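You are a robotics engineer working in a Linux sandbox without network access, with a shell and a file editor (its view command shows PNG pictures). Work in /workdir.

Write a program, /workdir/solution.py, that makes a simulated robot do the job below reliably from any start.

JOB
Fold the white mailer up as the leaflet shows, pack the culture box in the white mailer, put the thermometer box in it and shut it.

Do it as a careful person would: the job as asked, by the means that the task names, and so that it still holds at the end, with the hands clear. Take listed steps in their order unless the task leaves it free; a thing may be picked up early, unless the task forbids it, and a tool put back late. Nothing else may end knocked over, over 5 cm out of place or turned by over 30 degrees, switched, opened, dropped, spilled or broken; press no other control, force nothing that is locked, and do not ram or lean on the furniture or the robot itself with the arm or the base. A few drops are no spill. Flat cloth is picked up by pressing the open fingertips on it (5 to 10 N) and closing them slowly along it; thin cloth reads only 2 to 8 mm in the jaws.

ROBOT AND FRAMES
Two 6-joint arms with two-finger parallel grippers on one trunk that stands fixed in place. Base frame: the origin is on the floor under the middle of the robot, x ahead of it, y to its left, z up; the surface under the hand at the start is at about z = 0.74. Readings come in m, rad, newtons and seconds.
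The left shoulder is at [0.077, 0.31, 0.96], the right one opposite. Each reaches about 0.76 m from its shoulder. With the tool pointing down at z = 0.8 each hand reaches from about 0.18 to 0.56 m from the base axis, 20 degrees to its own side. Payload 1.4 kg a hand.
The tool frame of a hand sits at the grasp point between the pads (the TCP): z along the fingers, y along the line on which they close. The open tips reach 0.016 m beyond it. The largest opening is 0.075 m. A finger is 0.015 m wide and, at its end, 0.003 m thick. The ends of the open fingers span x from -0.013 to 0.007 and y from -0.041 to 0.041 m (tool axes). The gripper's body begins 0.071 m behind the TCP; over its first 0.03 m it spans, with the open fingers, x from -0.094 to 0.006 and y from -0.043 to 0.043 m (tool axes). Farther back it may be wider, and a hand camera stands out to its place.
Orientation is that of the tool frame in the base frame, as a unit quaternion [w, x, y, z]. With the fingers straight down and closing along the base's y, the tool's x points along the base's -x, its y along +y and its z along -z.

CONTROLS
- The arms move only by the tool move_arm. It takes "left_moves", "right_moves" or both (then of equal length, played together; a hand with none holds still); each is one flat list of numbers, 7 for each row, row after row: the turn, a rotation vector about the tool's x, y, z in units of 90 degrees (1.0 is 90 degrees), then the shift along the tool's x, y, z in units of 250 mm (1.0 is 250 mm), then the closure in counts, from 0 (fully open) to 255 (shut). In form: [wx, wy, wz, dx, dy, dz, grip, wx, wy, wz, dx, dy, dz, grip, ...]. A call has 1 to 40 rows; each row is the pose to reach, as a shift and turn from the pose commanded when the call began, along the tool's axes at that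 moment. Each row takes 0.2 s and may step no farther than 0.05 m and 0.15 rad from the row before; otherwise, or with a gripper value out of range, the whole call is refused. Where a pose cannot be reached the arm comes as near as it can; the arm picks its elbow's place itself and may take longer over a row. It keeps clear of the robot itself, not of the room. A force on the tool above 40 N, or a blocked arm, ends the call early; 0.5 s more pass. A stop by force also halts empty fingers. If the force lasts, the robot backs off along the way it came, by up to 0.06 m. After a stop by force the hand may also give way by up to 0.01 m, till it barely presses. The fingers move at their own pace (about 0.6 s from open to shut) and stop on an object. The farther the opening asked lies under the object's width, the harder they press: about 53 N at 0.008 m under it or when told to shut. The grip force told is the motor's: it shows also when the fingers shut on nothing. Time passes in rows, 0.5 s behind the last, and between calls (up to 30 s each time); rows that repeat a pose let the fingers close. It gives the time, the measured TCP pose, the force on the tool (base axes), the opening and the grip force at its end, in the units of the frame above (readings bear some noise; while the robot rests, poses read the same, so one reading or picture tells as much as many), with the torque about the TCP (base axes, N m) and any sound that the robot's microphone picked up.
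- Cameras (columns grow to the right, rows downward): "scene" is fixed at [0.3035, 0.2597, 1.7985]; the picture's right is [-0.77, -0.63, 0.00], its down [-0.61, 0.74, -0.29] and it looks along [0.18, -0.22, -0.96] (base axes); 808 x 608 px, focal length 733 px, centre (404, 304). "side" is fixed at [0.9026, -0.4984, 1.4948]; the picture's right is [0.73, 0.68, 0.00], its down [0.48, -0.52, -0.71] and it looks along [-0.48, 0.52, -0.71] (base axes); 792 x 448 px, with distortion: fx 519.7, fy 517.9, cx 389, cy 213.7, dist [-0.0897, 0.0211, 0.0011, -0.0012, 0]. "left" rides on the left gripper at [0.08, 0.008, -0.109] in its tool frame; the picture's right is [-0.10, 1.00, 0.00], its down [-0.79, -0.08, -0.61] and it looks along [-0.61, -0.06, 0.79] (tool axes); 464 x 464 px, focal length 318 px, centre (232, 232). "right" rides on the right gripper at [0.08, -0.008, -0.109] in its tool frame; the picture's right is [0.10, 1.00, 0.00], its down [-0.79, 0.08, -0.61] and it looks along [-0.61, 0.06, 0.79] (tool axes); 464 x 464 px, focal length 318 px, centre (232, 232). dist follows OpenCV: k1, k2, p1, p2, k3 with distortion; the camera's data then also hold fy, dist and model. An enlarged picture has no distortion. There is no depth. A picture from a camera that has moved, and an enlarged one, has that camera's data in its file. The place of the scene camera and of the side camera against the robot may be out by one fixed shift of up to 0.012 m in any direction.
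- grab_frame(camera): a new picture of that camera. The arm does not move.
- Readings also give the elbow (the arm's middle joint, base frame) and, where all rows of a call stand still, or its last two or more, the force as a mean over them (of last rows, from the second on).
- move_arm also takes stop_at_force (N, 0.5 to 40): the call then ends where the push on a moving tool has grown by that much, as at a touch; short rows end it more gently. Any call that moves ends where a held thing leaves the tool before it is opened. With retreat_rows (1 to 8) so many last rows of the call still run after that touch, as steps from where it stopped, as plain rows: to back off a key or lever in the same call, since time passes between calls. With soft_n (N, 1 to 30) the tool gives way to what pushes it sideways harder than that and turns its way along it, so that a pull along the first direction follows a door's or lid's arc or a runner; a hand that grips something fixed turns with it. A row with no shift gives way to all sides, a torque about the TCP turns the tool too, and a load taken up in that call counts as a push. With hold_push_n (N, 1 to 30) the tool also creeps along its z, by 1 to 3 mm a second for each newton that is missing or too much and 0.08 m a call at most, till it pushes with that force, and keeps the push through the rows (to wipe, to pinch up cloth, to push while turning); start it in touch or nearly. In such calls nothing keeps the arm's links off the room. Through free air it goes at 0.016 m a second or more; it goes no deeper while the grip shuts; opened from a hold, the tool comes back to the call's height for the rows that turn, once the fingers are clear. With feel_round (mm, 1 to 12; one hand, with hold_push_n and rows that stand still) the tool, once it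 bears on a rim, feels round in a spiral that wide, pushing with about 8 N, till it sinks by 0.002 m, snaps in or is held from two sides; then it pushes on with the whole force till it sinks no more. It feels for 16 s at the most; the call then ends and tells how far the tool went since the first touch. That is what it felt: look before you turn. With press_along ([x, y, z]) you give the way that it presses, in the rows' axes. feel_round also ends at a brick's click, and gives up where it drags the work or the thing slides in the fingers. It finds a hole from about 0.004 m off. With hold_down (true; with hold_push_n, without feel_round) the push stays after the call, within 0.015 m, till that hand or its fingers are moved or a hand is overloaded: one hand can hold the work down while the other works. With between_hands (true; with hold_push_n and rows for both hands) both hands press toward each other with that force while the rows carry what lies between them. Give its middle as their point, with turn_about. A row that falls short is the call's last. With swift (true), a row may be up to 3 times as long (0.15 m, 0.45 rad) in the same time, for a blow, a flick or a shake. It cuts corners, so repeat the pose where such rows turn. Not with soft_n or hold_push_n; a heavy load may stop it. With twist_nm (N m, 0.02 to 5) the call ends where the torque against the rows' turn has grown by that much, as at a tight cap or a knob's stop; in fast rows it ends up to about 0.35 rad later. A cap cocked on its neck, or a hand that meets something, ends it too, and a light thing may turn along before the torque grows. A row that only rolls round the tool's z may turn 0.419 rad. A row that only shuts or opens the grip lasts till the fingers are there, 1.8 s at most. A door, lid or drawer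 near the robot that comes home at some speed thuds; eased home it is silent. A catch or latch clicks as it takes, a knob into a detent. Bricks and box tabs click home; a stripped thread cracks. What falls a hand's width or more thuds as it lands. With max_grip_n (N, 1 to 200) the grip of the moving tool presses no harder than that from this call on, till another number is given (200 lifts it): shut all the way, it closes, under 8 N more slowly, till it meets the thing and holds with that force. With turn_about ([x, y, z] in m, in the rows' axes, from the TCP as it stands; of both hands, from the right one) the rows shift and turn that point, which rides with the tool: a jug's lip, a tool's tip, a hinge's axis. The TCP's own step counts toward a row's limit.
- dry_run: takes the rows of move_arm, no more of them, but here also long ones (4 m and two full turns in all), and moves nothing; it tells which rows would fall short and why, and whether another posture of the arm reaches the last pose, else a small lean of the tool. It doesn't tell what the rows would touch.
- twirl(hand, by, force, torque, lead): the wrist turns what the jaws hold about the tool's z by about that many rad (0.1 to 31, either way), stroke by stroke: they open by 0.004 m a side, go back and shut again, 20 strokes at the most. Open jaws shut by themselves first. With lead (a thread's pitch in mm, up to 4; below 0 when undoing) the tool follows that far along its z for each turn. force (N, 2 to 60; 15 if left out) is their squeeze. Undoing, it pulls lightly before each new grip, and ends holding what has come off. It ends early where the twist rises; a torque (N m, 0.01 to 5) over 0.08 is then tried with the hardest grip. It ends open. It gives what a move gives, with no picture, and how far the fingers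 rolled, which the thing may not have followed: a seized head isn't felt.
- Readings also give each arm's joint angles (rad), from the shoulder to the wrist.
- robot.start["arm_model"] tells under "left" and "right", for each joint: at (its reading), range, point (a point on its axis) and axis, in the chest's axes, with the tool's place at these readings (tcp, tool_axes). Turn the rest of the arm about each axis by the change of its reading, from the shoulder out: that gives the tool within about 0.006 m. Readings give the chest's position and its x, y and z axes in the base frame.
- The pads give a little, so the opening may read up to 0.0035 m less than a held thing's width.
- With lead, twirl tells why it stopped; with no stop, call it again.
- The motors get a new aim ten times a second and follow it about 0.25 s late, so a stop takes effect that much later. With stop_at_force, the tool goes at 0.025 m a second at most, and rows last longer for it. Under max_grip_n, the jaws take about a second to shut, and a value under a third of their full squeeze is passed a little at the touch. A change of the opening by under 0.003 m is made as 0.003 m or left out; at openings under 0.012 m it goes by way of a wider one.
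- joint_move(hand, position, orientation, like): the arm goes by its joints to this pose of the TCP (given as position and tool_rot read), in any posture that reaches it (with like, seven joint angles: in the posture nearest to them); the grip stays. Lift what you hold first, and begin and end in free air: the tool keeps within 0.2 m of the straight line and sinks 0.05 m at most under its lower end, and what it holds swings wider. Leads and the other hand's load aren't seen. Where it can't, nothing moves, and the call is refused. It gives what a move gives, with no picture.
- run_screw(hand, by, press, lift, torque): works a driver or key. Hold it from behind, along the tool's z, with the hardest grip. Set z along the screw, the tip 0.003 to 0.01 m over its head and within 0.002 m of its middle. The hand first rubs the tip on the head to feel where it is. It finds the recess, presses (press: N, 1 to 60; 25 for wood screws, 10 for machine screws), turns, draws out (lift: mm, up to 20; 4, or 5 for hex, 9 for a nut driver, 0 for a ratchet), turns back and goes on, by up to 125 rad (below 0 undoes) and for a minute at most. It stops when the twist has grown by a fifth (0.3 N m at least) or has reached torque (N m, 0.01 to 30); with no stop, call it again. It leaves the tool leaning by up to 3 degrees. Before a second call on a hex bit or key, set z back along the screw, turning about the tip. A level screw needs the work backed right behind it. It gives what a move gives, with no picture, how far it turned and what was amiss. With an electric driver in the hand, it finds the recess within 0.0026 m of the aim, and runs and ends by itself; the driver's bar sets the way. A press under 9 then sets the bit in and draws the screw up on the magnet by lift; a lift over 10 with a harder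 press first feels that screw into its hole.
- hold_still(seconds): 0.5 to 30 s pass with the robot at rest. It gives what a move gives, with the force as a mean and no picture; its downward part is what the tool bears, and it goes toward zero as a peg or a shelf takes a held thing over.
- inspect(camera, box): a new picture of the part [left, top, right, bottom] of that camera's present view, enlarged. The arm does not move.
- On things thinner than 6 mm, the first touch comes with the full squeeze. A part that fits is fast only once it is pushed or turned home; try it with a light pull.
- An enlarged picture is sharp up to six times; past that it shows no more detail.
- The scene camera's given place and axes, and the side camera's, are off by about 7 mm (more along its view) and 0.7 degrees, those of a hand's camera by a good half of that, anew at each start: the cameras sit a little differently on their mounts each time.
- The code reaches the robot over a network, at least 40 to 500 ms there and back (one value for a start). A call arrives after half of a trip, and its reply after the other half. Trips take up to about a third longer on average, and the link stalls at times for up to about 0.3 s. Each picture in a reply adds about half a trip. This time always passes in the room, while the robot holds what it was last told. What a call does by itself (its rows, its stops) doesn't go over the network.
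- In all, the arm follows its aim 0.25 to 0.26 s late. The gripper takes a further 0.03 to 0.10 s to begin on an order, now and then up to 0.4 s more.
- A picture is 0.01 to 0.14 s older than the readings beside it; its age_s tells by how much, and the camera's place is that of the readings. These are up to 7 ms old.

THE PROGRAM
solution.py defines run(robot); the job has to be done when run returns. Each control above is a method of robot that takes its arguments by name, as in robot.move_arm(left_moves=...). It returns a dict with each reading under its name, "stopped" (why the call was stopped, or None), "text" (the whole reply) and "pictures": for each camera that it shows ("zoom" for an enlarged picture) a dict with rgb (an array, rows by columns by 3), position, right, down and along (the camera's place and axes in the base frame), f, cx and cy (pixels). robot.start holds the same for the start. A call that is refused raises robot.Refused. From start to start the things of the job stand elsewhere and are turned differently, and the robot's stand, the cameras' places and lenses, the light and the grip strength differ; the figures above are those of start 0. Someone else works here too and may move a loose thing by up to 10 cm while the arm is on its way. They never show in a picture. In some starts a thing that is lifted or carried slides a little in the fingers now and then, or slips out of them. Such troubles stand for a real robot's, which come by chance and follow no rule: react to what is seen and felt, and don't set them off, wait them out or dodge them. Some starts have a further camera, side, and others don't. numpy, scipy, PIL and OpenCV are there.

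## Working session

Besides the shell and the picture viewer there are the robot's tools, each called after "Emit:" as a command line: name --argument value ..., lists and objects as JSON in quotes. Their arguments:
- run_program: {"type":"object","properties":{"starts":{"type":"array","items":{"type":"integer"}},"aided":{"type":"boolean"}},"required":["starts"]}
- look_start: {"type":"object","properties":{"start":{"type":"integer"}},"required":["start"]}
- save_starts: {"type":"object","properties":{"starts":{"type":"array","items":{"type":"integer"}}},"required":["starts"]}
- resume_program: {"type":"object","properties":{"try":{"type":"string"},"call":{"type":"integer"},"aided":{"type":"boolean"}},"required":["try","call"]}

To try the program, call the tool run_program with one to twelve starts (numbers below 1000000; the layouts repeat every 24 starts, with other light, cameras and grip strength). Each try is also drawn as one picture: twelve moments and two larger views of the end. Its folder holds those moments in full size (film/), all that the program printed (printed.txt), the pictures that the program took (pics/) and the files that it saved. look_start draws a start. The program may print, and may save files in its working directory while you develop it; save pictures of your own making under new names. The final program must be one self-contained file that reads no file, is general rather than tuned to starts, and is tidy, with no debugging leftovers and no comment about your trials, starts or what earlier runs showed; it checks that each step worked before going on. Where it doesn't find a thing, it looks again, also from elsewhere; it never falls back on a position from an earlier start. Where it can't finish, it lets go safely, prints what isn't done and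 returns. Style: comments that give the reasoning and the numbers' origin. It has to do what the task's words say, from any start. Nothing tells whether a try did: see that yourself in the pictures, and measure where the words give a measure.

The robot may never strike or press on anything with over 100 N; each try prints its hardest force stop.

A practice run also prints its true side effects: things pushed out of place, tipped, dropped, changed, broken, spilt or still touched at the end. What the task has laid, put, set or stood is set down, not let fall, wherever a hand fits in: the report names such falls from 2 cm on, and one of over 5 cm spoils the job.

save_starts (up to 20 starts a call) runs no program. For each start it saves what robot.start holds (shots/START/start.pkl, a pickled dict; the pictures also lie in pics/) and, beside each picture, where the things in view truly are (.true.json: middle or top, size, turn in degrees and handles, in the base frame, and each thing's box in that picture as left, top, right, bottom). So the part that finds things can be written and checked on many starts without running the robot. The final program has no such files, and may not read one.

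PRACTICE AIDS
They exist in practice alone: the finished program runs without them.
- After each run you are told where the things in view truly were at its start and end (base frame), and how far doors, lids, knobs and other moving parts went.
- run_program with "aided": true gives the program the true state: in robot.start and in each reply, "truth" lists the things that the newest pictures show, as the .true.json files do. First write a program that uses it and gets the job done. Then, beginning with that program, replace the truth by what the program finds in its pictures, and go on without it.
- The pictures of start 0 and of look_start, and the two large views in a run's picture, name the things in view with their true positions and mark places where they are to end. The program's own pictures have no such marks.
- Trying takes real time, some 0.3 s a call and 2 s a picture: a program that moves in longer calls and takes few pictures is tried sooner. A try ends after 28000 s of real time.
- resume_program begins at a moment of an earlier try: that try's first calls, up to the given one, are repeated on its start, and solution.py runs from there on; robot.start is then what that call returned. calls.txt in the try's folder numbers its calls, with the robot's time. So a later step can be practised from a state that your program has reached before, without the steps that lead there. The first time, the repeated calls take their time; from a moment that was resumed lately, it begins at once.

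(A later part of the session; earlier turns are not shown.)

View /workdir/v/a.png

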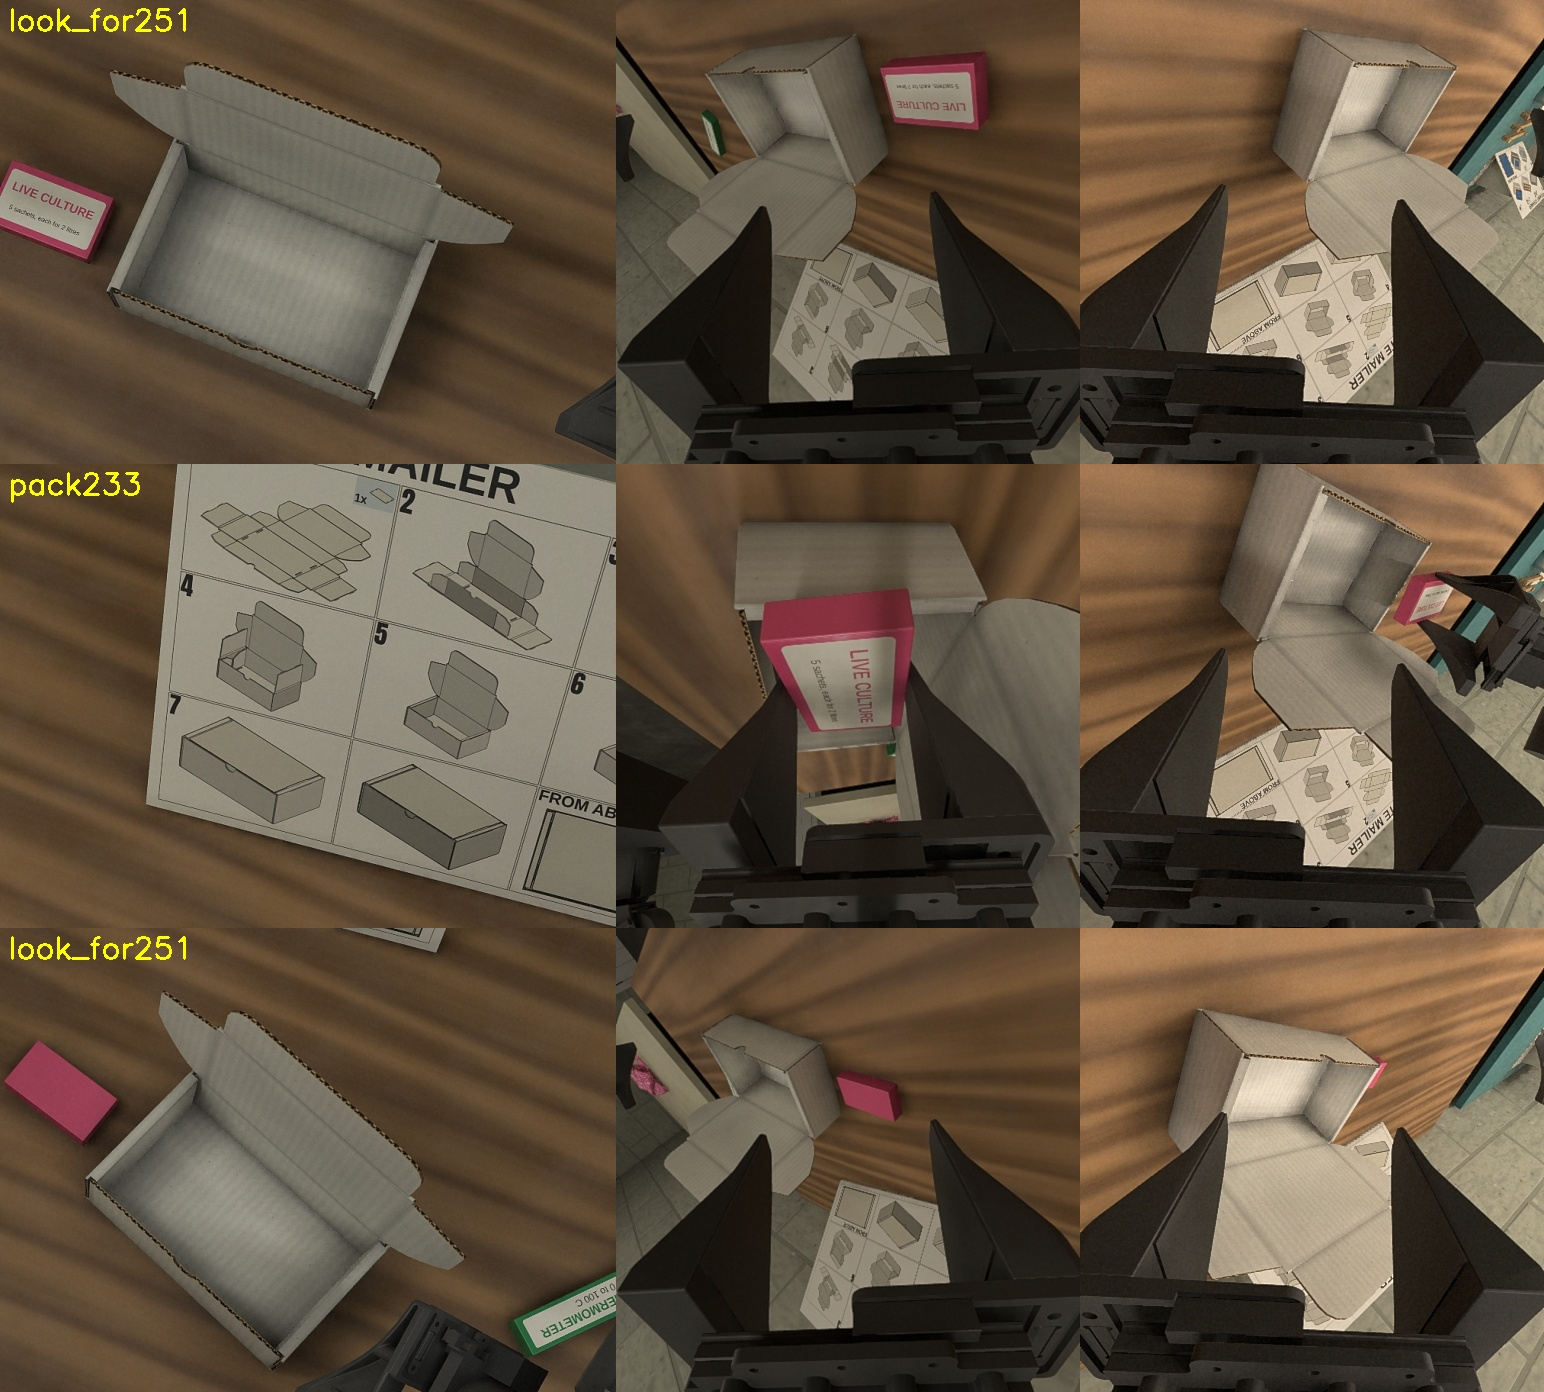

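```bash
cd /workdir && sed -n 538,556p runs/100_start251/calls.txt | cut -c1-150; ls runs/100_start251/pics | grep png | awk -F_ '$1>=0' | tail -90 | tr '\n' ' '; cat src/x.py; sed -n 1,224p src/c_see.py
```

```text
538 995.5 s move_arm
539 999.5 s move_arm
540 1000.7 s move_arm
541 1004.9 s move_arm
542 1005.0 s grab_frame
543 1007.3 s move_arm
544 1007.4 s grab_frame
545 1010.5 s move_arm
546 1010.6 s inspect
547 1010.7 s grab_frame
548 1010.9 s grab_frame
549 1011.3 s grab_frame
550 1011.5 s inspect
551 1011.6 s grab_frame
552 1011.8 s grab_frame
553 1015.0 s move_arm
554 1016.9 s move_arm
555 1018.7 s move_arm
556 1020.5 s move_arm
413_right.png 424_zoom.png 425_left.png 426_right.png 472_zoom.png 473_left.png 474_right.png 485_zoom.png 486_left.png 487_right.png 526_zoom.png 527_left.png 528_right.png 530_left.png 537_left.png 547_zoom.png 548_left.png 549_right.png 552_right.png 556_left.png 559_left.png 569_left.png 572_left.png 583_left.png 586_left.png 594_left.png 596_left.png 599_zoom.png 600_left.png 601_right.png 602_scene.png 603_zoom.png 604_left.png 605_right.png 616_zoom.png 617_left.png 618_right.png 619_scene.png 620_zoom.png 621_left.png 622_right.png 625_right.png 629_left.png 632_left.png 646_zoom.png 647_left.png 648_right.png 649_scene.png 650_zoom.png 651_left.png 652_right.png 662_zoom.png 663_left.png 664_right.png 672_left.png 679_left.png 685_left.png 687_left.png 690_left.png 692_left.png 695_left.png 697_left.png 700_left.png 706_left.png 710_left.png 713_left.png 715_left.png 718_left.png 720_left.png 723_left.png 725_left.png 728_left.png 730_left.png 734_left.png 736_left.png 739_left.png 744_zoom.png 745_left.png 746_right.png 747_scene.png 748_zoom.png 749_left.png 750_right.png 759_zoom.png 760_left.png 761_right.png 762_scene.png 763_zoom.png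 764_left.png 765_right.png """experiment helpers (M frame in mm)"""
from l_job import *
import dev, clear, sys, pickle
def short(k): return k if isinstance(k,str) else {'front ear':'fe','back ear':'be'}.get(k[0],k[0][0])+'RL'[k[1]<0]
D=np.radians
NAME={'front':'front wall','back':'back wall','lid':'lid','tuck':'tuck flap'}
for s_,w_ in ((1,'right'),(-1,'left')):
    NAME.update({('outer',s_):w_+' outer wall',('top',s_):w_+' wall top',('inner',s_):w_+' inner wall',('front ear',s_):w_+' front ear',('back ear',s_):w_+' back ear',('wing',s_):w_+' lid wing'})
def caller():
    f=sys._getframe(2)
    while f.f_code.co_name in('follow','go','arrive','travel','sweep'): f=f.f_back
    return f.f_code.co_name+str(f.f_lineno)
class Dev:
    cams=('scene',); quiet=False; fake=False; clicks=0; low=[]
    def trace_calibration(j,hand,views,misfit): print(hand,len(views),'views',round(misfit,2))
    def where(j,h,y=None): a=j.arms[h]; return apply(inv(j.base)@a.true_pose(),[0,a.goal.y if y is None else y,TIP_Z])*1000
    def rep(j,h,label,y=None): j.fake or j.quiet or label in('holding','rolled','pinched','slid','gripped','set down') or print(label,h[0],j.where(h,y),'miss',j.where(h,y)-apply(inv(j.base),j.arms[h].goal.tip())*1000,'F',j.base[:3,:3].T@np.array(j.reply[h+'_force']),'w',round(j.reply[h+'_gripper_width']*1000,1),j.reply[h+'_grip_force'])
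    def snap(j,label,cams=('side',),**k): dev.snap(j,label,cams=cams,**k)
    watch=(); verbose=False
    def trace(j,h,axes):
        if j.fake or not j.watch or not j.verbose: return
        a=j.arms[h]; print('   ',j.ang(*j.watch),'push',axes.T@a.goal.push,'miss',1000*axes.T@(apply(a.true_pose(),[0,a.goal.y,TIP_Z])-a.goal.tip()),'F',-axes.T@j.reply[h+'_force'])
    def true_angles(j):
        T=dev.truth(j); return {k:D(T[n]['now']) for k,n in NAME.items() if n in T and 'now' in T[n]}
    def pictures(j): j._pics=super().pictures(); return j._pics
    def look(j,*searches,label=None,**kw):
        label=label or sys._getframe(1).f_code.co_name+str(sys._getframe(1).f_lineno)
        if j.fake: return j.flush(label)
        b0,A0,G0=j.base,dict(j.angles),dict(j.give); T={}
        try: shape=super().look(*searches,**kw)
        finally:
            pics=j._pics; del j._pics
            for r in j.robot.recent[-3:]: T.update({t['name'].replace('white mailer','').strip():t for t in r.get('truth') or []})
            TA={k:D(T[n]['now']) for k,n in NAME.items() if n in T and 'now' in T[n]}
            j.robot.npic+=1; pickle.dump((label,[dev.pack(p) for p in pics],b0,A0,G0,searches,kw,TA),open(f'look_{j.robot.npic:03d}.pkl','wb'))
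            ims=[cv2.resize(p.rgb[...,::-1],(int(464*p.rgb.shape[1]/p.rgb.shape[0]),464),interpolation=cv2.INTER_AREA) for p in pics]; im=np.hstack(ims); cv2.putText(im,label,(8,30),0,1,(0,255,255),2); cv2.imwrite(f'look_{j.robot.npic:03d}.jpg',im)
        d=inv(b0)@j.base
        print('look',j.robot.npic,f'c{j.robot.n} | {shape.share():.2f} moved {d[0,3]*1000:.0f},{d[1,3]*1000:.0f},{np.degrees(d[1,0]):.1f}',' '.join(short(k)+f'={np.degrees(v):.0f}'+(f'({np.degrees(TA[k]):.0f}!)' if abs(TA.get(k,v)-v)>D(3) else '') for k,v in j.angles.items() if j.give[k]>.05 and abs(v-j.told.get(k,0))>D(2) or abs(TA.get(k,v)-v)>D(3)))
        j.told=dict(j.angles); dev.save(j,f'L{j.robot.npic}',True)
        return shape
    told={}
    def trace_box(j,name,pic,cam,t,length,share,was=None):
        T=[x for x in j.robot.last.get('truth') or [] if x['name']==name]; im=pic.rgb[...,::-1].copy(); s=f'{name[:5]} {cam} {length*1000:.0f} {share:.2f}'
        if t is not None:
            for p in box_outline(pic,name,t,j.panels())[1]: cv2.circle(im,tuple(np.round(p).astype(int)),1,(255,0,0),-1)
            if was is not None: d=inv(was)@t; s+=f' slid {d[:3,3]*1000} tilt {np.degrees(rotvec(d[:3,:3])[1]):.0f}'
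            else: s+=f' at {t[0,3]:.3f},{t[1,3]:.3f},{np.degrees(heading_of(t)):.0f} M{apply(inv(j.base),t[:3,3])[:2]*1000}'
        cv2.putText(im,s[:22],(8,30),0,.8,(0,255,255),2); j.robot.npic+=1; cv2.imwrite(f'box_{j.robot.npic:03d}.jpg',im)
        if share<.93 or was is None or np.linalg.norm(d[:3,3])>.004: print('  box',j.robot.npic,s)
    def spot(j,*a): return j.fake or super().spot(*a)
    def hand_picture(j,h): return None if j.fake else super().hand_picture(h)
    def sits_well(j,n,h): return j.fake or super().sits_well(n,h)
    def find_blank(j):
        pic=super().find_blank(); e=j.__dict__.pop('expected',None); p,h=flat(j.base[:3,3]),flat(j.base[:3,0])
        if e: print(f'  push {e[3][0]} k{e[4]} {e[5]*1000:.0f}/{e[2]} -> {p.real:.3f},{p.imag:.3f},{np.degrees(np.angle(h)):.1f} err {(p-e[0]).real*1000:.0f},{(p-e[0]).imag*1000:.0f},{np.degrees(np.angle(h/e[1])):.1f}')
        return pic
    use_truth=True; near={}; tips=False
    def flush(j,label=''):
        print('--',label,'; '.join(f'{k[0]}={v[0]*1000:.0f}({v[1]} {v[2]} {v[3]})' for k,v in j.near.items() if j.tips or not k[1])); j.near.clear()
    def peek(j,label=''):
        if j.fake: return j.flush(label)
    def ang(j,*names):
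        if j.fake: return ''
        T=dev.truth(j); m=T.get('')
        return ' '.join(f"{''.join(w[0] for w in n.split())}={T[n]['now'] if n in T else '?'}" for n in names)+(f" @{m['centre'][0]},{m['centre'][1]},{m['yaw']:.0f}" if m else '')
    logged={}
    def log(j,who,hands):
        s=f'{j.robot.n} {who}'; v=lambda a:','.join(f'{x:.0f}' for x in a); R=j.base[:3,:3].T
        for h in hands:
            a=j.arms[h]; s+=f' {h[0]}[{v(j.where(h))}] m[{v(-1000*R@a.miss())}] p[{v(R@a.goal.push)}] F[{v(R@np.array(j.reply[h+"_force"]))}] w{a.opening*1000:.0f}/{j.reply[h+"_grip_force"]:.0f}'
        now={short(k):np.degrees(x) for k,x in j.true_angles().items()}; m=dev.truth(j).get('')
        if m: now.update(X=m['centre'][0]*1000,Y=m['centre'][1]*1000,yaw=m['yaw'],tilt=m['tilt'])
        ch={k:x for k,x in now.items() if abs(x-j.logged.get(k,0))>1.4}; j.logged={**j.logged,**ch}
        open('trace.txt','a').write(s+' | '+' '.join(f'{k}={x:.0f}' for k,x in ch.items())+'\n')
    def follow(j,rest=1,**paths):
        n=max(len(p) for p in paths.values()); worst=(9,); near={}; reach=(9,)
        for k in list(range(0,n,1 if j.fake else 3))+[n-1]:
            a={h:(paths[h][min(k,len(paths[h])-1)] if h in paths else j.arms[h].goal) for h in HANDS}
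            worst=min(worst,clear.hands(j.arms['left'],a['left'].t,a['left'].gap,j.arms['right'],a['right'].t,a['right'].gap)+(k,))
            for h in paths:
                worst=min(worst,clear.trunk(j.arms[h],a[h].t,a[h].gap)+(k,)); reach=min(reach,(j.arms[h].motor_angles(a[h].t)[1],h,k))
            if j.fake:
                A=next((x.angles for x in a.values() if hasattr(x,'angles')),j.angles)
                for h in HANDS:
                    if h in paths or A is not j.angles:
                        for name,(d,part) in [*clear.mailer(a[h].t,a[h].gap,j.base,A,True).items(),*[(n,(d,l.upper())) for n,(d,l) in clear.links(j.arms[h],a[h].t,j.base,A).items()]]:
                            key=h[0]+':'+clear.nm(name)+'*'*part.isupper()
                            if d<near.get(key,(.005,))[0]: near[key]=(d,part,k,' '.join(f'{short(c)}{np.degrees(a):.0f}' for c,a in A.items() if abs(a-j.angles.get(c,0))>.01))
        who=j.robot.n+1 if not j.fake else __import__('sys')._getframe(0).f_code.co_name and caller()
        if worst[0]<0.005: print('!! clearance',round(worst[0]*1000),worst[1:],'of',n,'call',who)
        if reach[0]<(.15 if j.fake else 0.05): print('!! reach',round(reach[0],2),reach[1:],'of',n,'call',who)
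        if not j.fake:
            try: return super().follow(rest,**paths)
            finally: j.log(caller(),paths)
        for h,p in paths.items():
            for aim in p:
                w=apply(inv(j.base)@aim.t,clear.shape(round(aim.gap*1000))[0][::7]); j.low.append(w[w[:,2]<.03])
        for k,v in near.items():
            key=(k,'tip' in v[1])
            if v[0]<j.near.get(key,(9,))[0]: j.near[key]=(v[0],v[1],who,v[3])
        j.rows+=n+rest+3
        for h,p in paths.items():
            arm=j.arms[h]; arm.goal=p[-1].towards(p[-1],0); arm.q=arm.motor_angles(arm.goal.t)[0]; arm.opening=max(arm.goal.gap,abs(arm.goal.y)/.522)
            j.reply[h+'_grip_force']=10 if .001<arm.goal.gap<.066 else 0
_through=through
def through_dev(start,aims,step=0.012):
    path=[]; last=start
    for b in aims:
        seg=_through(last,[b],step); A=getattr(last,'angles',None) or getattr(b,'angles',None); last=b
        if hasattr(b,'angles'):
            for i,x in enumerate(seg): x.angles={k:A.get(k,0)+(v-A.get(k,0))*(i+1)/len(seg) for k,v in b.angles.items()}
        path+=seg
    return path
for m_ in ('d_rig','f_moves','g_fold','h_lid','j_pack','k_push'): sys.modules[m_].through=through_dev
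class X(Dev,Job): pass
def upgrade(j):
    for a in j.arms.values():
        a.__dict__={**Arm(a.hand).__dict__,**a.__dict__}
        if a.friction[1]>.018: a.friction=a.friction-[0,.017,.01,.003,0,0]; a.lags=[]
    if not hasattr(j,'give'): j.give={k:LOOSE if abs(v)>.05 else FIRM for k,v in j.angles.items()}
    for k,v in dict(white={},boxes={},packed=[],table=None,grip=None,astray=[],barred=[]).items(): j.__dict__.setdefault(k,v)
    return j
def load(robot,run,name,cls=X):
    j=dev.load(cls,robot,run,name); j.start_no=dev.start_no(); return upgrade(j)
def offline(run,name,cls=X):
    import pickle,glob
    n,d=pickle.load(open(glob.glob(f'/workdir/runs/{run}*/ck_{name}.pkl')[0],'rb')); j=cls.__new__(cls); j.__dict__.update(d); return upgrade(j)
def fake(x=.39,y=0,yaw=-90,**A):
    from plan import ang
    j=offline('022','survey'); j.fake=True; j.rows=0; j.reply={**{h+'_grip_force':0 for h in HANDS},**{h+'_force':[0,0,25] for h in HANDS}}; j.base=pose(turn(EZ,D(yaw)),[x,y,TABLE]); j.angles={**dict.fromkeys(CREASES,0.),**ang(**A)}
    j.give={k:LOOSE if abs(v)>.05 else FIRM for k,v in j.angles.items()}
    for s,h in HAND_AT.items():
        a=j.arms[h]; a.errors=Arm.MEAN.copy(); a.errors[18:]=0; a.goal=j.ready(s); a.q=a.motor_angles(a.goal.t)[0]
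    return j
KEYS=['survey','laid','walls','ears','sides','cult','therm','flaps','shut']
def stages(j,first=None,last='shut'):
    """run the stages after checkpoint `first` up to `last`, saving checkpoints"""
    import time,traceback
    j.__dict__.setdefault('shut',False); a=KEYS.index(first)+1 if first in KEYS else KEYS.index(first[1:]) if first else 0
    for key,(name,stage) in list(zip(KEYS,j.stages()))[a:KEYS.index(last)+1]:
        j.stage_key=key
        try: stage()
        except (Trouble,j.robot.Refused) as t:
            print('STOPPED in',name,':',t,[f'{f.name}:{f.lineno}' for f in traceback.extract_tb(t.__traceback__)][1:]); j.let_go(); return False
        dev.save(j,key)
    return True
def fresh(robot):
    j=X(dev.Proxy(robot)); j.start_no=dev.start_no(); return j
def tab(j,label,side=1):
    T=dev.truth(j); w='right' if side>0 else 'left'
    try: o,t,i=[T[w+n]['now'] for n in(' outer wall',' wall top',' inner wall')]
    except KeyError: print(label,'no truth'); return
    p=panel_poses(np.eye(4),{('outer',1):D(o),('top',1):D(t),('inner',1):D(i)})[('inner',1)]
    h=HAND_AT[side]
    print(label,o,t,i,'back',T.get('back wall',{}).get('now'),'tab',1000*apply(p,[.238,0,.0015])[[0,2]],'tip',j.where(h,0),'F',j.base[:3,:3].T@np.array(j.reply[h+'_force']),'w',round(j.reply[h+'_gripper_width']*1000,1),j.reply[h+'_grip_force'],'clicks',j.clicks)
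from b_model import *


# ---------------------------------------------------------------- pictures
class Picture:
    """One picture with its pinhole camera; pose has the axes right, down, along."""

    def __init__(self, data):
        self.rgb = np.ascontiguousarray(data["rgb"])
        self.f, self.centre = data["f"], np.array([data["cx"], data["cy"]]) - 0.5
        if data.get("dist") is not None:
            had = np.array([[self.f, 0, self.centre[0]], [0, data.get("fy", self.f), self.centre[1]], [0, 0, 1]])
            wanted = had.copy()
            wanted[1, 1] = self.f
            self.rgb = cv2.undistort(self.rgb, had, np.asarray(data["dist"], float), None, wanted)
        u, _, vt = np.linalg.svd(np.stack([data["right"], data["down"], data["along"]], 1))
        self.told = pose(u @ vt, data["position"])
        self.pose = self.told
        self.hidden = np.zeros(self.rgb.shape[:2], np.uint8)
        # The wood is brown and the board white: the blue channel parts them best.
        self.blue = cv2.GaussianBlur(self.rgb[..., 2].astype(np.float32), (0, 0), 0.7)

    def project(self, pts, at=None):
        p = apply(inv(self.pose if at is None else at), pts)
        return self.centre + self.f * p[..., :2] / np.maximum(p[..., 2:], 0.01)

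    def on_plane(self, uv, z):
        uv = np.asarray(uv, float)
        rays = np.concatenate([(uv - self.centre) / self.f, np.ones(uv.shape[:-1] + (1,))], -1) @ self.pose[:3, :3].T
        return self.pose[:3, 3] + rays * (z - self.pose[2, 3]) / np.minimum(rays[..., 2:], -1e-3)

    def hide(self, parts, margin):
        """Mark the pixels that these convex pieces cover, and a margin in pixels round them."""
        for part in parts:
            depth = apply(inv(self.pose), part)[:, 2]
            if depth.max() > 0.02:
                hull = cv2.convexHull(np.clip(self.project(part), -9999, 9999).astype(np.int32))
                cv2.fillConvexPoly(self.hidden, hull, 1)
                cv2.polylines(self.hidden, [hull], True, 1, 2 * margin + 1)

    def usable(self, uv):
        h, w = self.hidden.shape
        x, y = np.round(uv[..., 0]).astype(int), np.round(uv[..., 1]).astype(int)
        within = (x > 1) & (y > 1) & (x < w - 2) & (y < h - 2)
        return within & (self.hidden[np.clip(y, 0, h - 1), np.clip(x, 0, w - 1)] == 0)


def sample(image, uv):
    uv = uv.astype(np.float32)
    return cv2.remap(image, uv[..., 0], uv[..., 1], cv2.INTER_LINEAR, borderMode=cv2.BORDER_REPLICATE)


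def picture_normals(pic, pts, normals, tangents):
    """Pixels of rim points, and the rim's outward normals in the picture."""
    uv = pic.project(pts)
    t = pic.project(pts + 1e-3 * tangents) - uv
    n = np.stack([t[:, 1], -t[:, 0]], 1) / np.maximum(np.linalg.norm(t, axis=1), 1e-9)[:, None]
    flip = np.sum(n * (pic.project(pts + 1e-3 * normals) - uv), 1) < 0
    n[flip] *= -1
    return uv, n


def seek_rim(pic, uv, n, reach):
    """Along each normal, the nearest strong step from white board to something darker."""
    steps = np.arange(-reach - 2, reach + 2.01, 0.5 if reach < 8 else 1.0)
    k = 2 if reach < 8 else 1
    line = uv[:, None] + steps[None, :, None] * n[:, None]
    v = sample(pic.blue, line)
    drop = (v[:, :-2 * k] - v[:, 2 * k:]) * pic.usable(line)[:, k:-k]
    strength = drop / (v[:, :-2 * k] + 25)
    score = np.minimum(strength, 0.25) * (1 - 0.5 * (steps[k:-k] / (reach + 2)) ** 2)
    score[:, 1:-1] *= (drop[:, 1:-1] >= drop[:, :-2]) & (drop[:, 1:-1] >= drop[:, 2:])
    i = np.argmax(score[:, 1:-1], 1) + 1
    rows = np.arange(len(uv))
    a, b, c = drop[rows, i - 1], drop[rows, i], drop[rows, i + 1]
    fine = np.clip(0.5 * (a - c) / np.minimum(a - 2 * b + c, -1e-6), -0.5, 0.5)
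    offset = steps[k:-k][i] + fine * (steps[1] - steps[0])
    return uv + offset[:, None] * n, (score[rows, i] > 0.06) & pic.usable(uv)


def solve(residuals, x, prior, scale, rounds=4):
    """Gauss-Newton with Cauchy weights; prior(x) gives further residuals in sigmas.

    Returns the solution and the information matrix of the data alone.
    """
    x = np.array(x, float)
    for _ in range(rounds):
        r, p = residuals(x), prior(x)
        nudged = [x + 1e-5 * e for e in np.eye(len(x))]
        j = np.stack([residuals(y) - r for y in nudged], 1) / 1e-5
        jp = np.stack([prior(y) - p for y in nudged], 1) / 1e-5
        w = 1 / (1 + (r / scale) ** 2) / scale ** 2
        information = j.T @ (w[:, None] * j)
        x -= np.linalg.solve(information + jp.T @ jp, j.T @ (w * r) + jp.T @ p)
    return x, information


RIM, RIM_OUT = blank_outline(0.004)
# How far a hand camera may sit off its told place (rad, m): the task's figures.
MOUNT_SIGMA = np.array([0.005] * 3 + [0.003, 0.003, 0.005])


def place_camera(pic, base, reaches=(40, 40, 25, 15, 8, 4, 3, 3)):
    """Move a picture's camera till the flat blank at base fits what it shows.

    Returns the information matrix of the camera's pose (a twist in its own frame)
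    and the share of the rim in view that was found within a pixel.
    """
    pts, out = apply(base, RIM), RIM_OUT @ base[:3, :3].T
    start = pic.pose
    x = np.zeros(6)
    sigma = np.array([0.06] * 3 + [0.015] * 3)
    for reach in reaches:
        uv, n = picture_normals(pic, pts, out, np.cross(EZ, out))
        seen, ok = seek_rim(pic, uv, n, reach)
        if ok.sum() < 20:
            return np.zeros((6, 6)), 0.0
        x, information = solve(lambda v: np.sum((pic.project(pts[ok], start @ twist(v)) - seen[ok]) * n[ok], 1),
                               x, lambda v: v / sigma, max(0.6, reach / 5), 3)
        pic.pose = start @ twist(x)
    miss = np.abs(np.sum((pic.project(pts) - seen) * n, 1))
    return information, np.sum(ok & (miss < 1)) / max(1, pic.usable(uv).sum())


def finger_rim(opening):
    """Points, outward normals and tangents of the fingers' outline as their own camera sees it.

    The shape (mm) was fitted to hand-camera pictures at several openings. The fingers
    travel 4.4 % farther than the opening reads, as their pads overlap when shut.
    """
    half = 522 * opening
    back, thick = [-10, -5, 0, 6, 12, 20, 30, 40], [2.9, 3.8, 4.7, 5.7, 7.0, 10.4, 14.6, 18.8]
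    rim = []
    for s in (1, -1):
        for b in np.arange(-10, 38, 2.0):
            t, t1 = np.interp([b, b + 1], back, thick)
            rim.append([(6.5, s * (half + t), -b), (0, s, 0), (0, s * (t1 - t), -1)])
        if opening > 0.03:
            rim += [[(-6 - k, s * (half - 1.26 + 0.071 * k), 16 - k), (0, -s, 0), (-1, 0, -1)] for k in range(3, 45, 3)]
        rim += [[(6.5, s * (half + (1.2 if opening > 0.03 else 0.3)), 16.6), (1, 0, 1), (0, 1, 0)]] * 3
    rim = np.array(rim, float)
    return rim[:, 0] / 1000, rim[:, 1], rim[:, 2]


def fit_mount(shots, mount):
    """The camera's true place on its hand, from the fingers' outline in (picture, opening) pairs."""
    x = np.zeros(6)
    views = []
    for pic, opening in shots:
        view = copy.copy(pic)
        view.hidden = np.zeros_like(pic.hidden)
        view.blue = cv2.GaussianBlur(pic.rgb[..., 0].astype(np.float32), (0, 0), 0.7)
        views.append((view, finger_rim(opening)))
    for reach in (24, 24, 14, 8, 4, 3, 3):
        found = []
        for view, (pts, normals, tangents) in views:
            view.pose = mount @ twist(x)
            uv, n = picture_normals(view, pts, normals, tangents)
            seen, ok = seek_rim(view, uv, -n, reach)
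            found.append((view, pts[ok], seen[ok], n[ok]))
        x, information = solve(
            lambda v: np.concatenate([np.sum((w.project(p, mount @ twist(v)) - s) * n, 1) for w, p, s, n in found]),
            x, lambda v: v / MOUNT_SIGMA, max(0.5, reach / 5), 3)
    return x, information / len(shots)


def slid(base, v):
    """A pose on the table, turned by v[0] and shifted by v[1:3] in its own axes."""
    return base @ pose(turn(EZ, v[0]), [v[1], v[2], 0])


def top_view(cell):
    """A grid of points on the plane of the table, rows along y and columns along x."""
    xs, ys = np.meshgrid(np.arange(-0.1, 1.1, cell), np.arange(-0.7, 0.7, cell))
    return np.stack([xs, ys, np.full(xs.shape, TABLE)], -1)


def find_mailer(pic, base, angles, most):
    """Rough pose of the mailer, anywhere and turned from base by most degrees at most:
    its outline is matched to the white patches of a top view."""
    cell, half = 0.005, 68
    grid = top_view(cell)
    uv = pic.project(grid)
    known = pic.usable(uv)
    blue = sample(cv2.blur(pic.blue, (3, 3)), uv)
    level = cv2.threshold(blue[known].astype(np.uint8), 0, 255, cv2.THRESH_OTSU)[0]
    white = np.where(known, np.where(blue > level, 1, -1), 0).astype(np.float32)
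    best = (-np.inf,)
    for yaw in np.radians(np.arange(-most, most, 3)):
        turned = slid(base, [yaw, 0, 0])
        shape = np.zeros((2 * half + 1, 2 * half + 1), np.uint8)
        for corners in panel_corners(turned, angles):
            seen = pic.on_plane(pic.project(corners), TABLE) - base[:3, 3]
            cv2.fillPoly(shape, [np.round(16 * (seen[:, :2] / cell + half)).astype(np.int32)], 1, shift=4)
        inner_band = shape - cv2.erode(shape, np.ones((7, 7), np.uint8))
        outer_band = cv2.dilate(shape, np.ones((7, 7), np.uint8)) - shape
        template = (0.2 * shape + inner_band - outer_band.astype(float)).astype(np.float32)
        match = cv2.matchTemplate(white, template / np.abs(template).sum(), cv2.TM_CCORR)
        _, score, _, (i, j) = cv2.minMaxLoc(match)
        if score > best[0]:
            best = (score, pose(turned[:3, :3], grid[j + half, i + half]))
    return best[1]


def board_colour(pic, base):
    """How a camera shows the white of the flat blank."""
    uv = pic.project(apply(base, RIM - 0.008 * RIM_OUT))
    x, y = np.round(uv[pic.usable(uv)]).astype(int).T
    return np.median(pic.rgb[y, x], 0)


def place_blank(pic, base, reaches=(20, 12, 6, 3, 3)):
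    """Slide the flat blank till it fits the picture."""
    for reach in reaches:
        out = RIM_OUT @ base[:3, :3].T
        uv, n = picture_normals(pic, apply(base, RIM), out, np.cross(EZ, out))
        seen, ok = seek_rim(pic, uv, n, reach)

        def misses(v):
            return np.sum((pic.project(apply(slid(base, v), RIM[ok])) - seen[ok]) * n[ok], 1)

        if ok.sum() > 20:
            base = slid(base, solve(misses, np.zeros(3), lambda v: v / 0.1, max(0.6, reach / 5), 3)[0])
    return base
```

```bash
cd /workdir && python -c "
import cv2,numpy as np
P='runs/100_start251/pics/'
f=lambda n:cv2.resize(i:=cv2.imread(P+n+'.png'),(400,400))
cv2.imwrite('v/a.png',np.vstack([np.hstack([f(n) for n in ['594_left','596_left','599_zoom']]),np.hstack([f(n) for n in ['600_left','601_right','602_scene']])]))
"; cat src/e_survey.py src/k_push.py; cat src/c_things.py
```

```text
from d_rig import *


def aimed(hand, point, pitch=0.0, lean=0.0, roll=0.0):
    """Tool pose with the fingertips at point: straight down and facing away from the
    shoulder, then pitched outwards, leant sideways and rolled (degrees, mirrored for the right)."""
    s = SIDE[hand]
    yaw = np.arctan2(point[1] - 0.3 * s, point[0] - 0.06)
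    a, b, c = np.radians([pitch, lean, roll])
    r = turn(EZ, yaw) @ turn(EY, -a) @ turn(EX, s * b) @ turn(EZ, s * c) @ R_DOWN
    return pose(r, np.asarray(point, float) - TIP_Z * r[:, 2])


def lowest(t, opening=0.075):
    return min(apply(t, p)[:, 2].min() for p in hand_parts(opening))


def parked(hand):
    return Aim(aimed(hand, [0.2, 0.55 * SIDE[hand], 0.95]), OPEN)


class Survey(Rig):
    """Finds the blank and uses it as the target on which arms and cameras are calibrated."""

    # (pitch, lean, roll) in degrees and height of the tips: spread over the postures of the job
    VIEWS = [(0, 0, 0, 0.22), (-10, 20, 60, 0.12), (25, 35, 100, 0.08), (45, 0, 50, 0.07), (10, -35, 20, 0.07),
             (35, -30, -40, 0.08), (0, -10, -100, 0.07), (30, 25, -80, 0.08), (-10, 30, -20, 0.06), (15, 0, 10, 0.05)]

    def __init__(self, robot):
        super().__init__(robot)
        self.scene = Picture(robot.start["pictures"]["scene"])
        self.base = pose(None, [0.45, 0, TABLE])
        self.white = {}

    def scene_picture(self, pts=None, margin=15):
        """A picture of the scene camera, enlarged round these points."""
        if pts is None:
            pic = Picture(self.robot.grab_frame(camera="scene")["pictures"]["scene"])
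        else:
            uv = self.scene.project(pts)
            h, w = self.scene.hidden.shape
            low = np.clip(uv.min(0) - margin, 0, [w - 40, h - 40])
            high = np.clip(uv.max(0) + margin, low + 40, [w, h])
            pic = Picture(self.robot.inspect(camera="scene", box=[int(v) for v in (*low, *high)])["pictures"]["zoom"])
        pic.pose = self.scene.pose
        for hand in HANDS:
            pic.hide(self.body(hand), int(0.006 * pic.f))
        return pic

    def flight(self, hand, target):
        """A long way through free air. It stays 0.05 m over the table and 0.03 m ahead of the
        trunk, or as far off as its ends."""
        arm = self.arms[hand]
        floor = min(TABLE + 0.05, lowest(arm.goal.t), lowest(target.t))
        gap = min(0.03, arm.trunk_gap(arm.goal.t), arm.trunk_gap(target.t))
        return [aim.shifted([max(0.0, gap - arm.trunk_gap(aim.t)), 0, max(0.0, floor - lowest(aim.t))])
                for aim in self.swing(hand, target)]

    def park(self, *hands):
        self.follow(**{hand: self.flight(hand, parked(hand)) for hand in hands})

    def view_of_blank(self, hand, pitch, lean, roll, height):
        """The reachable pose of this posture whose picture would fix the camera best."""
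        arm, best = self.arms[hand], (-np.inf, None)
        for x in np.arange(0.24, 0.5, 0.04):
            for y in np.arange(-0.15, 0.26, 0.05):
                t = aimed(hand, [x, y * SIDE[hand], TABLE + height], pitch, lean, roll)
                if arm.ease(t) < 0.12:
                    continue
                t[2, 3] += max(0.0, TABLE + 0.05 - lowest(t))
                p = apply(inv(t @ arm.mount) @ self.base, RIM)
                uv = p[:, :2] / p[:, 2:]
                seen = (p[:, 2] > 0) & (np.abs(uv).max(1) < 0.68) & (uv[:, 1] < 0.6 * np.abs(uv[:, 0]) - 0.1)
                if seen.sum() > 30:
                    score = np.log(np.sum(1 / p[seen, 2] ** 2)) + np.linalg.slogdet(np.cov(uv[seen].T))[1]
                    best = max(best, (score, t), key=lambda c: c[0])
        return best[1]

    def measure_camera(self, pic):
        """Place a hand camera on the blank; a poor fit is begun again from other headings."""
        told = pic.pose
        seeds = sorted(((a, b) for a in range(-2, 3) for b in range(-2, 3)), key=lambda s: np.hypot(*s))
        for a, b in seeds:
            pic.pose = told @ twist([0.09 * a, 0.09 * b, 0, 0, 0, 0])
            information, share = place_camera(pic, self.base)
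            if share > 0.85:
                return information
        return None

    def calibrate(self, hand, told):
        """Look at the blank from several postures; returns whether they agree on the arm's errors."""
        arm = self.arms[hand]
        arm.errors, arm.mount, views, shots = arm.MEAN.copy(), told, [], []
        self.resume(hand)
        for k, posture in enumerate(self.VIEWS):
            t = self.view_of_blank(hand, *posture)
            if t is None:
                continue
            self.follow(4, **{hand: self.flight(hand, Aim(t, OPEN * (1 - k % 2)))})
            self.learn_friction(hand)
            pic = self.hand_picture(hand)
            shots.append((pic, arm.opening))
            information = self.measure_camera(pic)
            if information is not None:
                views.append((arm.q, arm.heading, pic.pose, information))
                self.white.setdefault(hand, board_colour(pic, self.base))
                if len(views) in (1, 3):
                    arm.calibrate(told, fit_mount(shots, told), views)
                    self.resume(hand)
        misfit = arm.calibrate(told, fit_mount(shots, told), views)
        self.resume(hand)
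        self.park(hand)
        self.trace_calibration(hand, views, misfit)
        return len(views) >= 5 and misfit < 3

    def overview(self, hand, x=0.28, y=0.33):
        """A picture of the table from above and some 0.3 m ahead; y counts towards the hand's own side."""
        self.follow(4, **{hand: self.flight(hand, Aim(aimed(hand, [x, y * SIDE[hand], TABLE + 0.24], 9), OPEN))})
        return self.hand_picture(hand)

    def find_blank(self):
        """Find the flat blank anywhere on the table. Returns an enlarged picture of it, whose
        camera has been moved to where it fits best."""
        for hand in (None, *HANDS):
            pic = self.overview(hand, y=0.1) if hand else self.scene_picture()
            base = place_blank(pic, find_mailer(pic, self.base, {}, 180))
            if hand:
                self.park(hand)
            pic = self.scene_picture(apply(base, RIM))
            base = place_blank(pic, base, (40, 20, 12, 6, 6))
            if place_camera(pic, base, (10, 6, 3, 3))[1] > 0.6:
                self.base = base
                return pic
        raise Trouble("the blank is not to be seen")

    def survey(self):
        for hand in HANDS:
            self.take_over(hand)
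        self.park(*HANDS)
        # The blank is known to lie flat on the table, which sets the scene camera's tilt and height right.
        pic = self.find_blank()
        self.scene.pose = pic.pose
        self.white["scene"] = board_colour(pic, self.base)
        for hand in HANDS:
            told = self.arms[hand].mount
            for attempt in (1, 2, 3):
                before, agreed = self.base, self.calibrate(hand, told)
                self.find_blank()
                if agreed and np.abs(apply(self.base, RIM) - apply(before, RIM)).max() < 0.002:
                    break
                need(attempt < 3, "the %s arm cannot be calibrated on the blank" % hand)
        self.recentre()

    def recentre(self):
        """So far all places are as the scene camera has them, some centimetres off. What counts
        for the reach is where the arms stand, so the frame is shifted to them."""
        shift = np.mean([arm.errors[21:] for arm in self.arms.values()], 0) * [1, 1, 0]
        self.scene.pose, self.base = pose(None, -shift) @ self.scene.pose, pose(None, -shift) @ self.base
        for hand, arm in self.arms.items():
            arm.errors[21:] -= shift
            self.resume(hand)
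from j_pack import *


# With the floor's middle here, the front folds clear the trunk and the far ones are within reach.
BEST_X = 0.385


def squared(x):
    """The mailer's pose straight before the robot."""
    return pose(turn(EZ, -np.pi / 2), on_table(x))


class Arranger(Packer):
    """Lays the work out: the blank square before the robot with its lid away from it, the boxes beside it."""

    def __init__(self, robot):
        super().__init__(robot)
        self.table = self.goal = None
        self.barred = []

    def map_table(self):
        views = [(self.scene_picture(), self.white["scene"])]
        for hand, name in zip(HANDS, SIZES):
            views.append((self.overview(hand), self.white[hand]))
            if not self.spot(name, views[-1][0], hand):
                self.find_box(name, hand)
            self.park(*HANDS)
        self.table = Table(views, panel_corners(self.base, {}) + [corners_of(*box) for box in self.boxes.items()])
        # While the lid lies flat, the leaflet may keep the blank short of its best place.
        self.goal = max([0.345] + [x for x in BEST_X - np.arange(0, 0.04, 0.005)
                                   if self.table.read(self.table.room, on_table(x - 1j * SPARSE_RIM)).min() > 0.017])

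    def laid_out(self, slack=1.0):
        return in_place(flat(self.base[:3, 3]), flat(self.base[:3, 0]), self.goal, slack)

    def pushes(self, boxes):
        """Pushes that keep clear of the leaflet and of these boxes."""
        room = self.table.distances(1 - self.table.drawn([corners_of(name, self.boxes[name]) for name in boxes]))
        return plan_pushes(self.table, np.minimum(room, self.table.room), self.barred,
                           flat(self.base[:3, 3]), flat(self.base[:3, 0]), self.goal)

    def swept(self):
        """Points that the blank's rim passes on the shortest way to its place."""
        pts = [self.goal - 1j * SPARSE_RIM]
        for _, k, j, place, heading in [] if self.laid_out() else self.pushes([]):
            pts.append((place + heading * (PUSH_PLACE[k, :j + 1, None] + PUSH_HEADING[k, :j + 1, None] * SPARSE_RIM)).ravel())
        return np.concatenate(pts)

    def suits(self, name, t, swept, spare):
        """Whether a box at t would be out of the way, and could be packed from there, with spare (m) left over."""
        hand = self.hand_for(name)
        rim = flat(apply(t, box_corners(np.linspace(-0.5, 0.5, 5), (-0.5, 0.5), (0,)) * SIZES[name]))
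        end = self.beside(name, SIDE_OF[hand], 0, squared(BEST_X))
        # While they fold, the hands come down to the boxes' height 0.28 m to the side, and 0.36 m at the side flaps.
        clear = not len(swept) or (np.abs(rim[:, None] - swept).min() > 0.04 + spare and np.all(
            np.abs(rim.imag) - spare > np.where(np.abs(rim.real - BEST_X) < 0.065 + spare, 0.37, 0.295)))
        return (clear and self.table.read(self.table.inset, on_table(rim)).min() > 0.014 + spare
                and self.best_grip(name, hand, t, end, PACKING_GRIPS[name])[0] > 0.07 + 6 * spare)

    def better_place(self, name, swept):
        """The nearest place that suits a box; None if it lies at one, or if there is none."""
        hand, box = self.hand_for(name), self.boxes[name]
        if self.suits(name, box, swept, 0):
            return None
        # The camera is to face the robot there, more or less.
        spots = [pose(turn(EZ, np.pi + SIDE[hand] * yaw), [x, y * SIDE[hand], box[2, 3]])
                 for x in np.arange(0.26, 0.53, 0.02) for y in np.arange(0.34, 0.52, 0.02) for yaw in (-0.5, 0, 0.5, 1)]
        spots.sort(key=lambda t: apart(t, box)[0] - 0.5 * abs(t[1, 3]))
        return next((t for spare in (0.013, 0.005) for t in spots if self.suits(name, t, swept, spare)), None)

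    def push_blank(self):
        """Plan the pushes anew and make the first of them."""
        plan = self.pushes(self.boxes)
        need(plan, "there is no room to push the blank")
        hand, k, j, place, heading = plan[0]
        arm = self.arms[hand]
        aims = self.poking(hand, on_table(place + heading * np.r_[PUSH_START[k], PUSH_TIP[k, :j + 1]]))
        self.barred.append(flat(aims[0].tip()))
        self.follow(0, **{hand: self.flight(hand, aims[0].shifted(0.05 * EZ))})
        self.arrive(hand, aims[0].shifted(0.008 * EZ), step=0.016)
        # The edge is 3 mm high, so the tip slides on the table, with 3 N; its drag is made up for as it shows.
        self.go(hand, aims[0], aims[0].pushing(-3 * EZ), step=0.003)
        path, drag = through(aims[0], aims[1:], 0.01), 2.5
        steps = [(b, unit(b.tip() - a.tip())) for a, b in zip([aims[0]] + path, path)]

        def slide(part):
            self.follow(**{hand: [aim.pushing(drag * way - 3 * EZ) for aim, way in part]})
            return np.clip(drag + 0.5 * arm.shortfall() @ part[-1][1], 0, 5)

        for i in range(0, len(steps), 6):
            drag = slide(steps[i:i + 6])
        for _ in range(2):
            if arm.miss() @ steps[-1][1] > 0.004:
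                drag = slide(steps[-1:])
        self.resume(hand)
        self.go(hand, arm.goal.shifted(0.05 * EZ - 0.008 * steps[-1][1]), step=0.02, rest=0)
        self.barred.pop()
        self.park(hand)
        self.expected = (place + heading * PUSH_PLACE[k, j], heading * PUSH_HEADING[k, j], len(plan), hand, k, TRAVELS[j])

    def drag_mailer(self):
        """Once the front wall is up, it is the handle by which the mailer is brought back to its place."""
        side = 1 if self.base[1, 3] < 0 else -1
        self.hold_front(side, 0)
        start, aims = self.base, []
        for s in np.linspace(0, 1, 9):
            self.base = blend(start, squared(self.goal), s)
            aims.append(self.on_front(side))
        self.boxes.update({name: self.base @ inv(start) @ self.boxes[name] for name in self.packed})
        self.go(HAND_AT[side], *aims, step=0.008, rest=2)
        self.leave_front(side)
from c_shape import *

# --------------------------------------------------------------- the boxes
# A box's frame lies in its middle, x along its length. Sizes (m) were measured in pictures.
CULTURE, THERMOMETER = "culture box", "thermometer box"
SIZES = {CULTURE: np.array([0.085, 0.052, 0.018]), THERMOMETER: np.array([0.14, 0.032, 0.018])}
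# Which of a twist's six numbers are free: for a box that lies flat, and for one between the pads.
LYING, HELD = [2, 3, 4], [1, 3, 4, 5]


def corners_of(name, t):
    return apply(t, box_corners(*[(-s / 2, s / 2) for s in SIZES[name]]))


def hues(pic, white):
    """Logarithms of red, green and blue against the board's white; the offset quiets the grain in the dark."""
    return np.moveaxis(np.log(cv2.GaussianBlur(pic.rgb.astype(np.float32), (0, 0), 0.8) / white + 0.1), -1, 0)


def wooden(pic, white, uv):
    """Which of these pixels show the table's brown."""
    r, g, b = (sample(channel.astype(np.float32), uv) for channel in hues(pic, white))
    return (r - b > 0.25) & (g - b > 0.07) & (r - g > 0.08)


def tinted(pic, name, white):
    """A copy of a picture that is bright where it shows a box's colour. Pink is the only colour here
    with much red and more blue than green, and the box's green the only one with little of both."""
    r, g, b = hues(pic, white)
    strength = np.minimum(r - g - 0.15, 2.5 * (b - g + 0.08)) if name == CULTURE else np.minimum(g - r, 2.5 * (g - b - 0.05))
    view = copy.copy(pic)
    view.blue = (200 * np.clip(strength / 0.4, 0, 1)).astype(np.float32)
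    return view


def filled(view):
    """A tinted view with its largest patch filled in, as the print on a label has the box's colour."""
    mask = (view.blue > 50).astype(np.uint8)
    labels = cv2.connectedComponents(cv2.dilate(mask, np.ones((7, 7), np.uint8)))[1] * mask
    if mask.any():
        uv = np.argwhere(labels == np.bincount(labels[labels > 0]).argmax())[:, ::-1]
        hull = cv2.fillConvexPoly(np.zeros_like(view.blue), cv2.convexHull(uv.astype(np.int32)), 200)
        view.blue = np.maximum(view.blue, cv2.blur(cv2.erode(hull, np.ones((3, 3))), (3, 3)))
    return view


def box_outline(pic, name, t, mailer):
    """Points on a box's outline that the mailer does not hide, their pixels, and the outward normals there."""
    corners = corners_of(name, t)
    ring = corners[cv2.convexHull(pic.project(corners).astype(np.float32), returnPoints=False).ravel()]
    pts, tangents = [], []
    for a, b in zip(ring, np.roll(ring, -1, 0)):
        n = int(np.linalg.norm(b - a) / 0.004)
        pts += [a + (b - a) * (i + 0.5) / n for i in range(n)]
        tangents += [unit(b - a)] * n
    pts = np.array(pts)
    uv, n = picture_normals(pic, pts, pts - t[:3, 3], np.array(tangents))
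    shown = pic.usable(uv) & (board_depth(pic, mailer, uv) > apply(inv(pic.pose), pts)[:, 2] - 0.006)
    return pts[shown], uv[shown], n[shown]


def fit_box(views, name, t, mailer, free=LYING, reaches=(0.02, 0.012, 0.006, 0.003, 0.003)):
    """Move a box till its outline fits the tinted views; each reach is in m. Returns its pose,
    the length of outline (m) that was found, and the share which that is of the part in view."""
    def moved(v):
        full = np.zeros(6)
        full[free] = v
        return t @ twist(full)

    sigma = np.array([0.3] * 3 + [0.02] * 3)[free]
    for reach in reaches:
        found = []
        for view in views:
            pts, uv, n = box_outline(view, name, t, mailer)
            if len(pts) > 5:
                pixel = np.linalg.norm(t[:3, 3] - view.pose[:3, 3]) / view.f
                seen, ok = seek_rim(view, uv, n, int(np.clip(reach / pixel, 2, 40)))
                found.append((view, pts[ok], seen[ok], n[ok], pixel))
        if sum(len(f[1]) for f in found) < 8:
            return t, 0.0, 0.0
        x, _ = solve(lambda v: np.concatenate([pixel * np.sum((view.project(apply(moved(v) @ inv(t), pts)) - seen) * n, 1)
                                               for view, pts, seen, n, pixel in found]),
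                     np.zeros(len(free)), lambda v: v / sigma, reach / 3, 3)
        t = moved(x)
    strength = np.concatenate([step_strength(view, *box_outline(view, name, t, mailer)[1:], max(1.5, 0.0015 / pixel))
                               for view, *_, pixel in found])
    return t, 0.004 * strength.sum(), strength.sum() / max(1, len(strength))


def seek_box(view, name, mailer):
    """The best fit of a box, lying at the table's height, to any patch of its colour in a tinted view."""
    size = SIZES[name]
    mask = ((view.blue > 70) & (view.hidden == 0)).astype(np.uint8)
    count, labels = cv2.connectedComponents(cv2.dilate(mask, np.ones((9, 9), np.uint8)))
    best = (None, 0.0, 0.0)
    for label in np.argsort(-np.bincount(labels[mask > 0], minlength=count))[:4]:
        uv = np.argwhere((labels == label) & (mask > 0))[:, ::-1]
        if len(uv) < 25:
            continue
        middle, sides, angle = cv2.minAreaRect(view.on_plane(uv, TABLE + 0.7 * size[2])[:, :2].astype(np.float32))
        if not 0.02 < max(sides) < size[0] + 0.06:
            continue
        for k in (0, 1):
            # Part of the box may be hidden, at either end.
            t, short = pose(turn(EZ, np.radians(angle + 90 * k)), [*middle, TABLE + size[2] / 2]), size[0] - sides[k]
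            for shift in (0,) if short < 0.015 else (-short / 2, short / 2):
                if sides[1 - k] < size[1] + 0.035:
                    fit = fit_box([view], name, slid(t, [0, shift, 0]), mailer)
                    best = max(best, fit, key=lambda f: f[1] * f[2] ** 2)
    return best


# --------------------------------------------------------------- the table
class Table:
    """A map of the table: where its wood reaches, and what stands on it beyond the job's things."""

    CELL = 0.005

    def __init__(self, views, covered):
        """views are (picture, white) pairs; covered are the outlines of things that lie on the table."""
        self.grid = top_view(self.CELL)
        wood, seen = np.zeros((2, *self.grid.shape[:2]), bool)
        for pic, white in views:
            uv = pic.project(self.grid)
            known = pic.usable(uv) & (apply(inv(pic.pose), self.grid)[..., 2] > 0.1)
            wood |= known & wooden(pic, white, uv)
            seen |= known
        things = self.drawn(covered)
        wood = cv2.morphologyEx(wood.astype(np.uint8), cv2.MORPH_OPEN, np.ones((5, 5), np.uint8))
        # The table is the wood that lies round the things, and it has no bays.
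        labels = cv2.connectedComponents(wood | cv2.dilate(things, np.ones((7, 7), np.uint8)))[1]
        mine = np.isin(labels, labels[things > 0]) & (wood > 0)
        top = self.drawn([self.grid[mine]])
        other = seen & (wood == 0) & (cv2.dilate(things, np.ones((7, 7), np.uint8)) == 0) & (self.grid[..., 0] > 0.55)
        other = cv2.morphologyEx(other.astype(np.uint8), cv2.MORPH_OPEN, np.ones((5, 5), np.uint8))
        self.inset, self.room = self.distances(top), self.distances(1 - other)

    def cells(self, pts):
        return np.clip(np.round((pts[..., :2] - self.grid[0, 0, :2]) / self.CELL), 0,
                       np.array(self.grid.shape[1::-1]) - 1).astype(np.int32)

    def drawn(self, outlines):
        mask = np.zeros(self.grid.shape[:2], np.uint8)
        for outline in outlines:
            cv2.fillConvexPoly(mask, cv2.convexHull(self.cells(outline)), 1)
        return mask

    def distances(self, mask):
        return self.CELL * cv2.distanceTransform(mask, cv2.DIST_L2, 5)

    def read(self, field, pts):
        cells = self.cells(pts)
        return field[cells[..., 1], cells[..., 0]]
```

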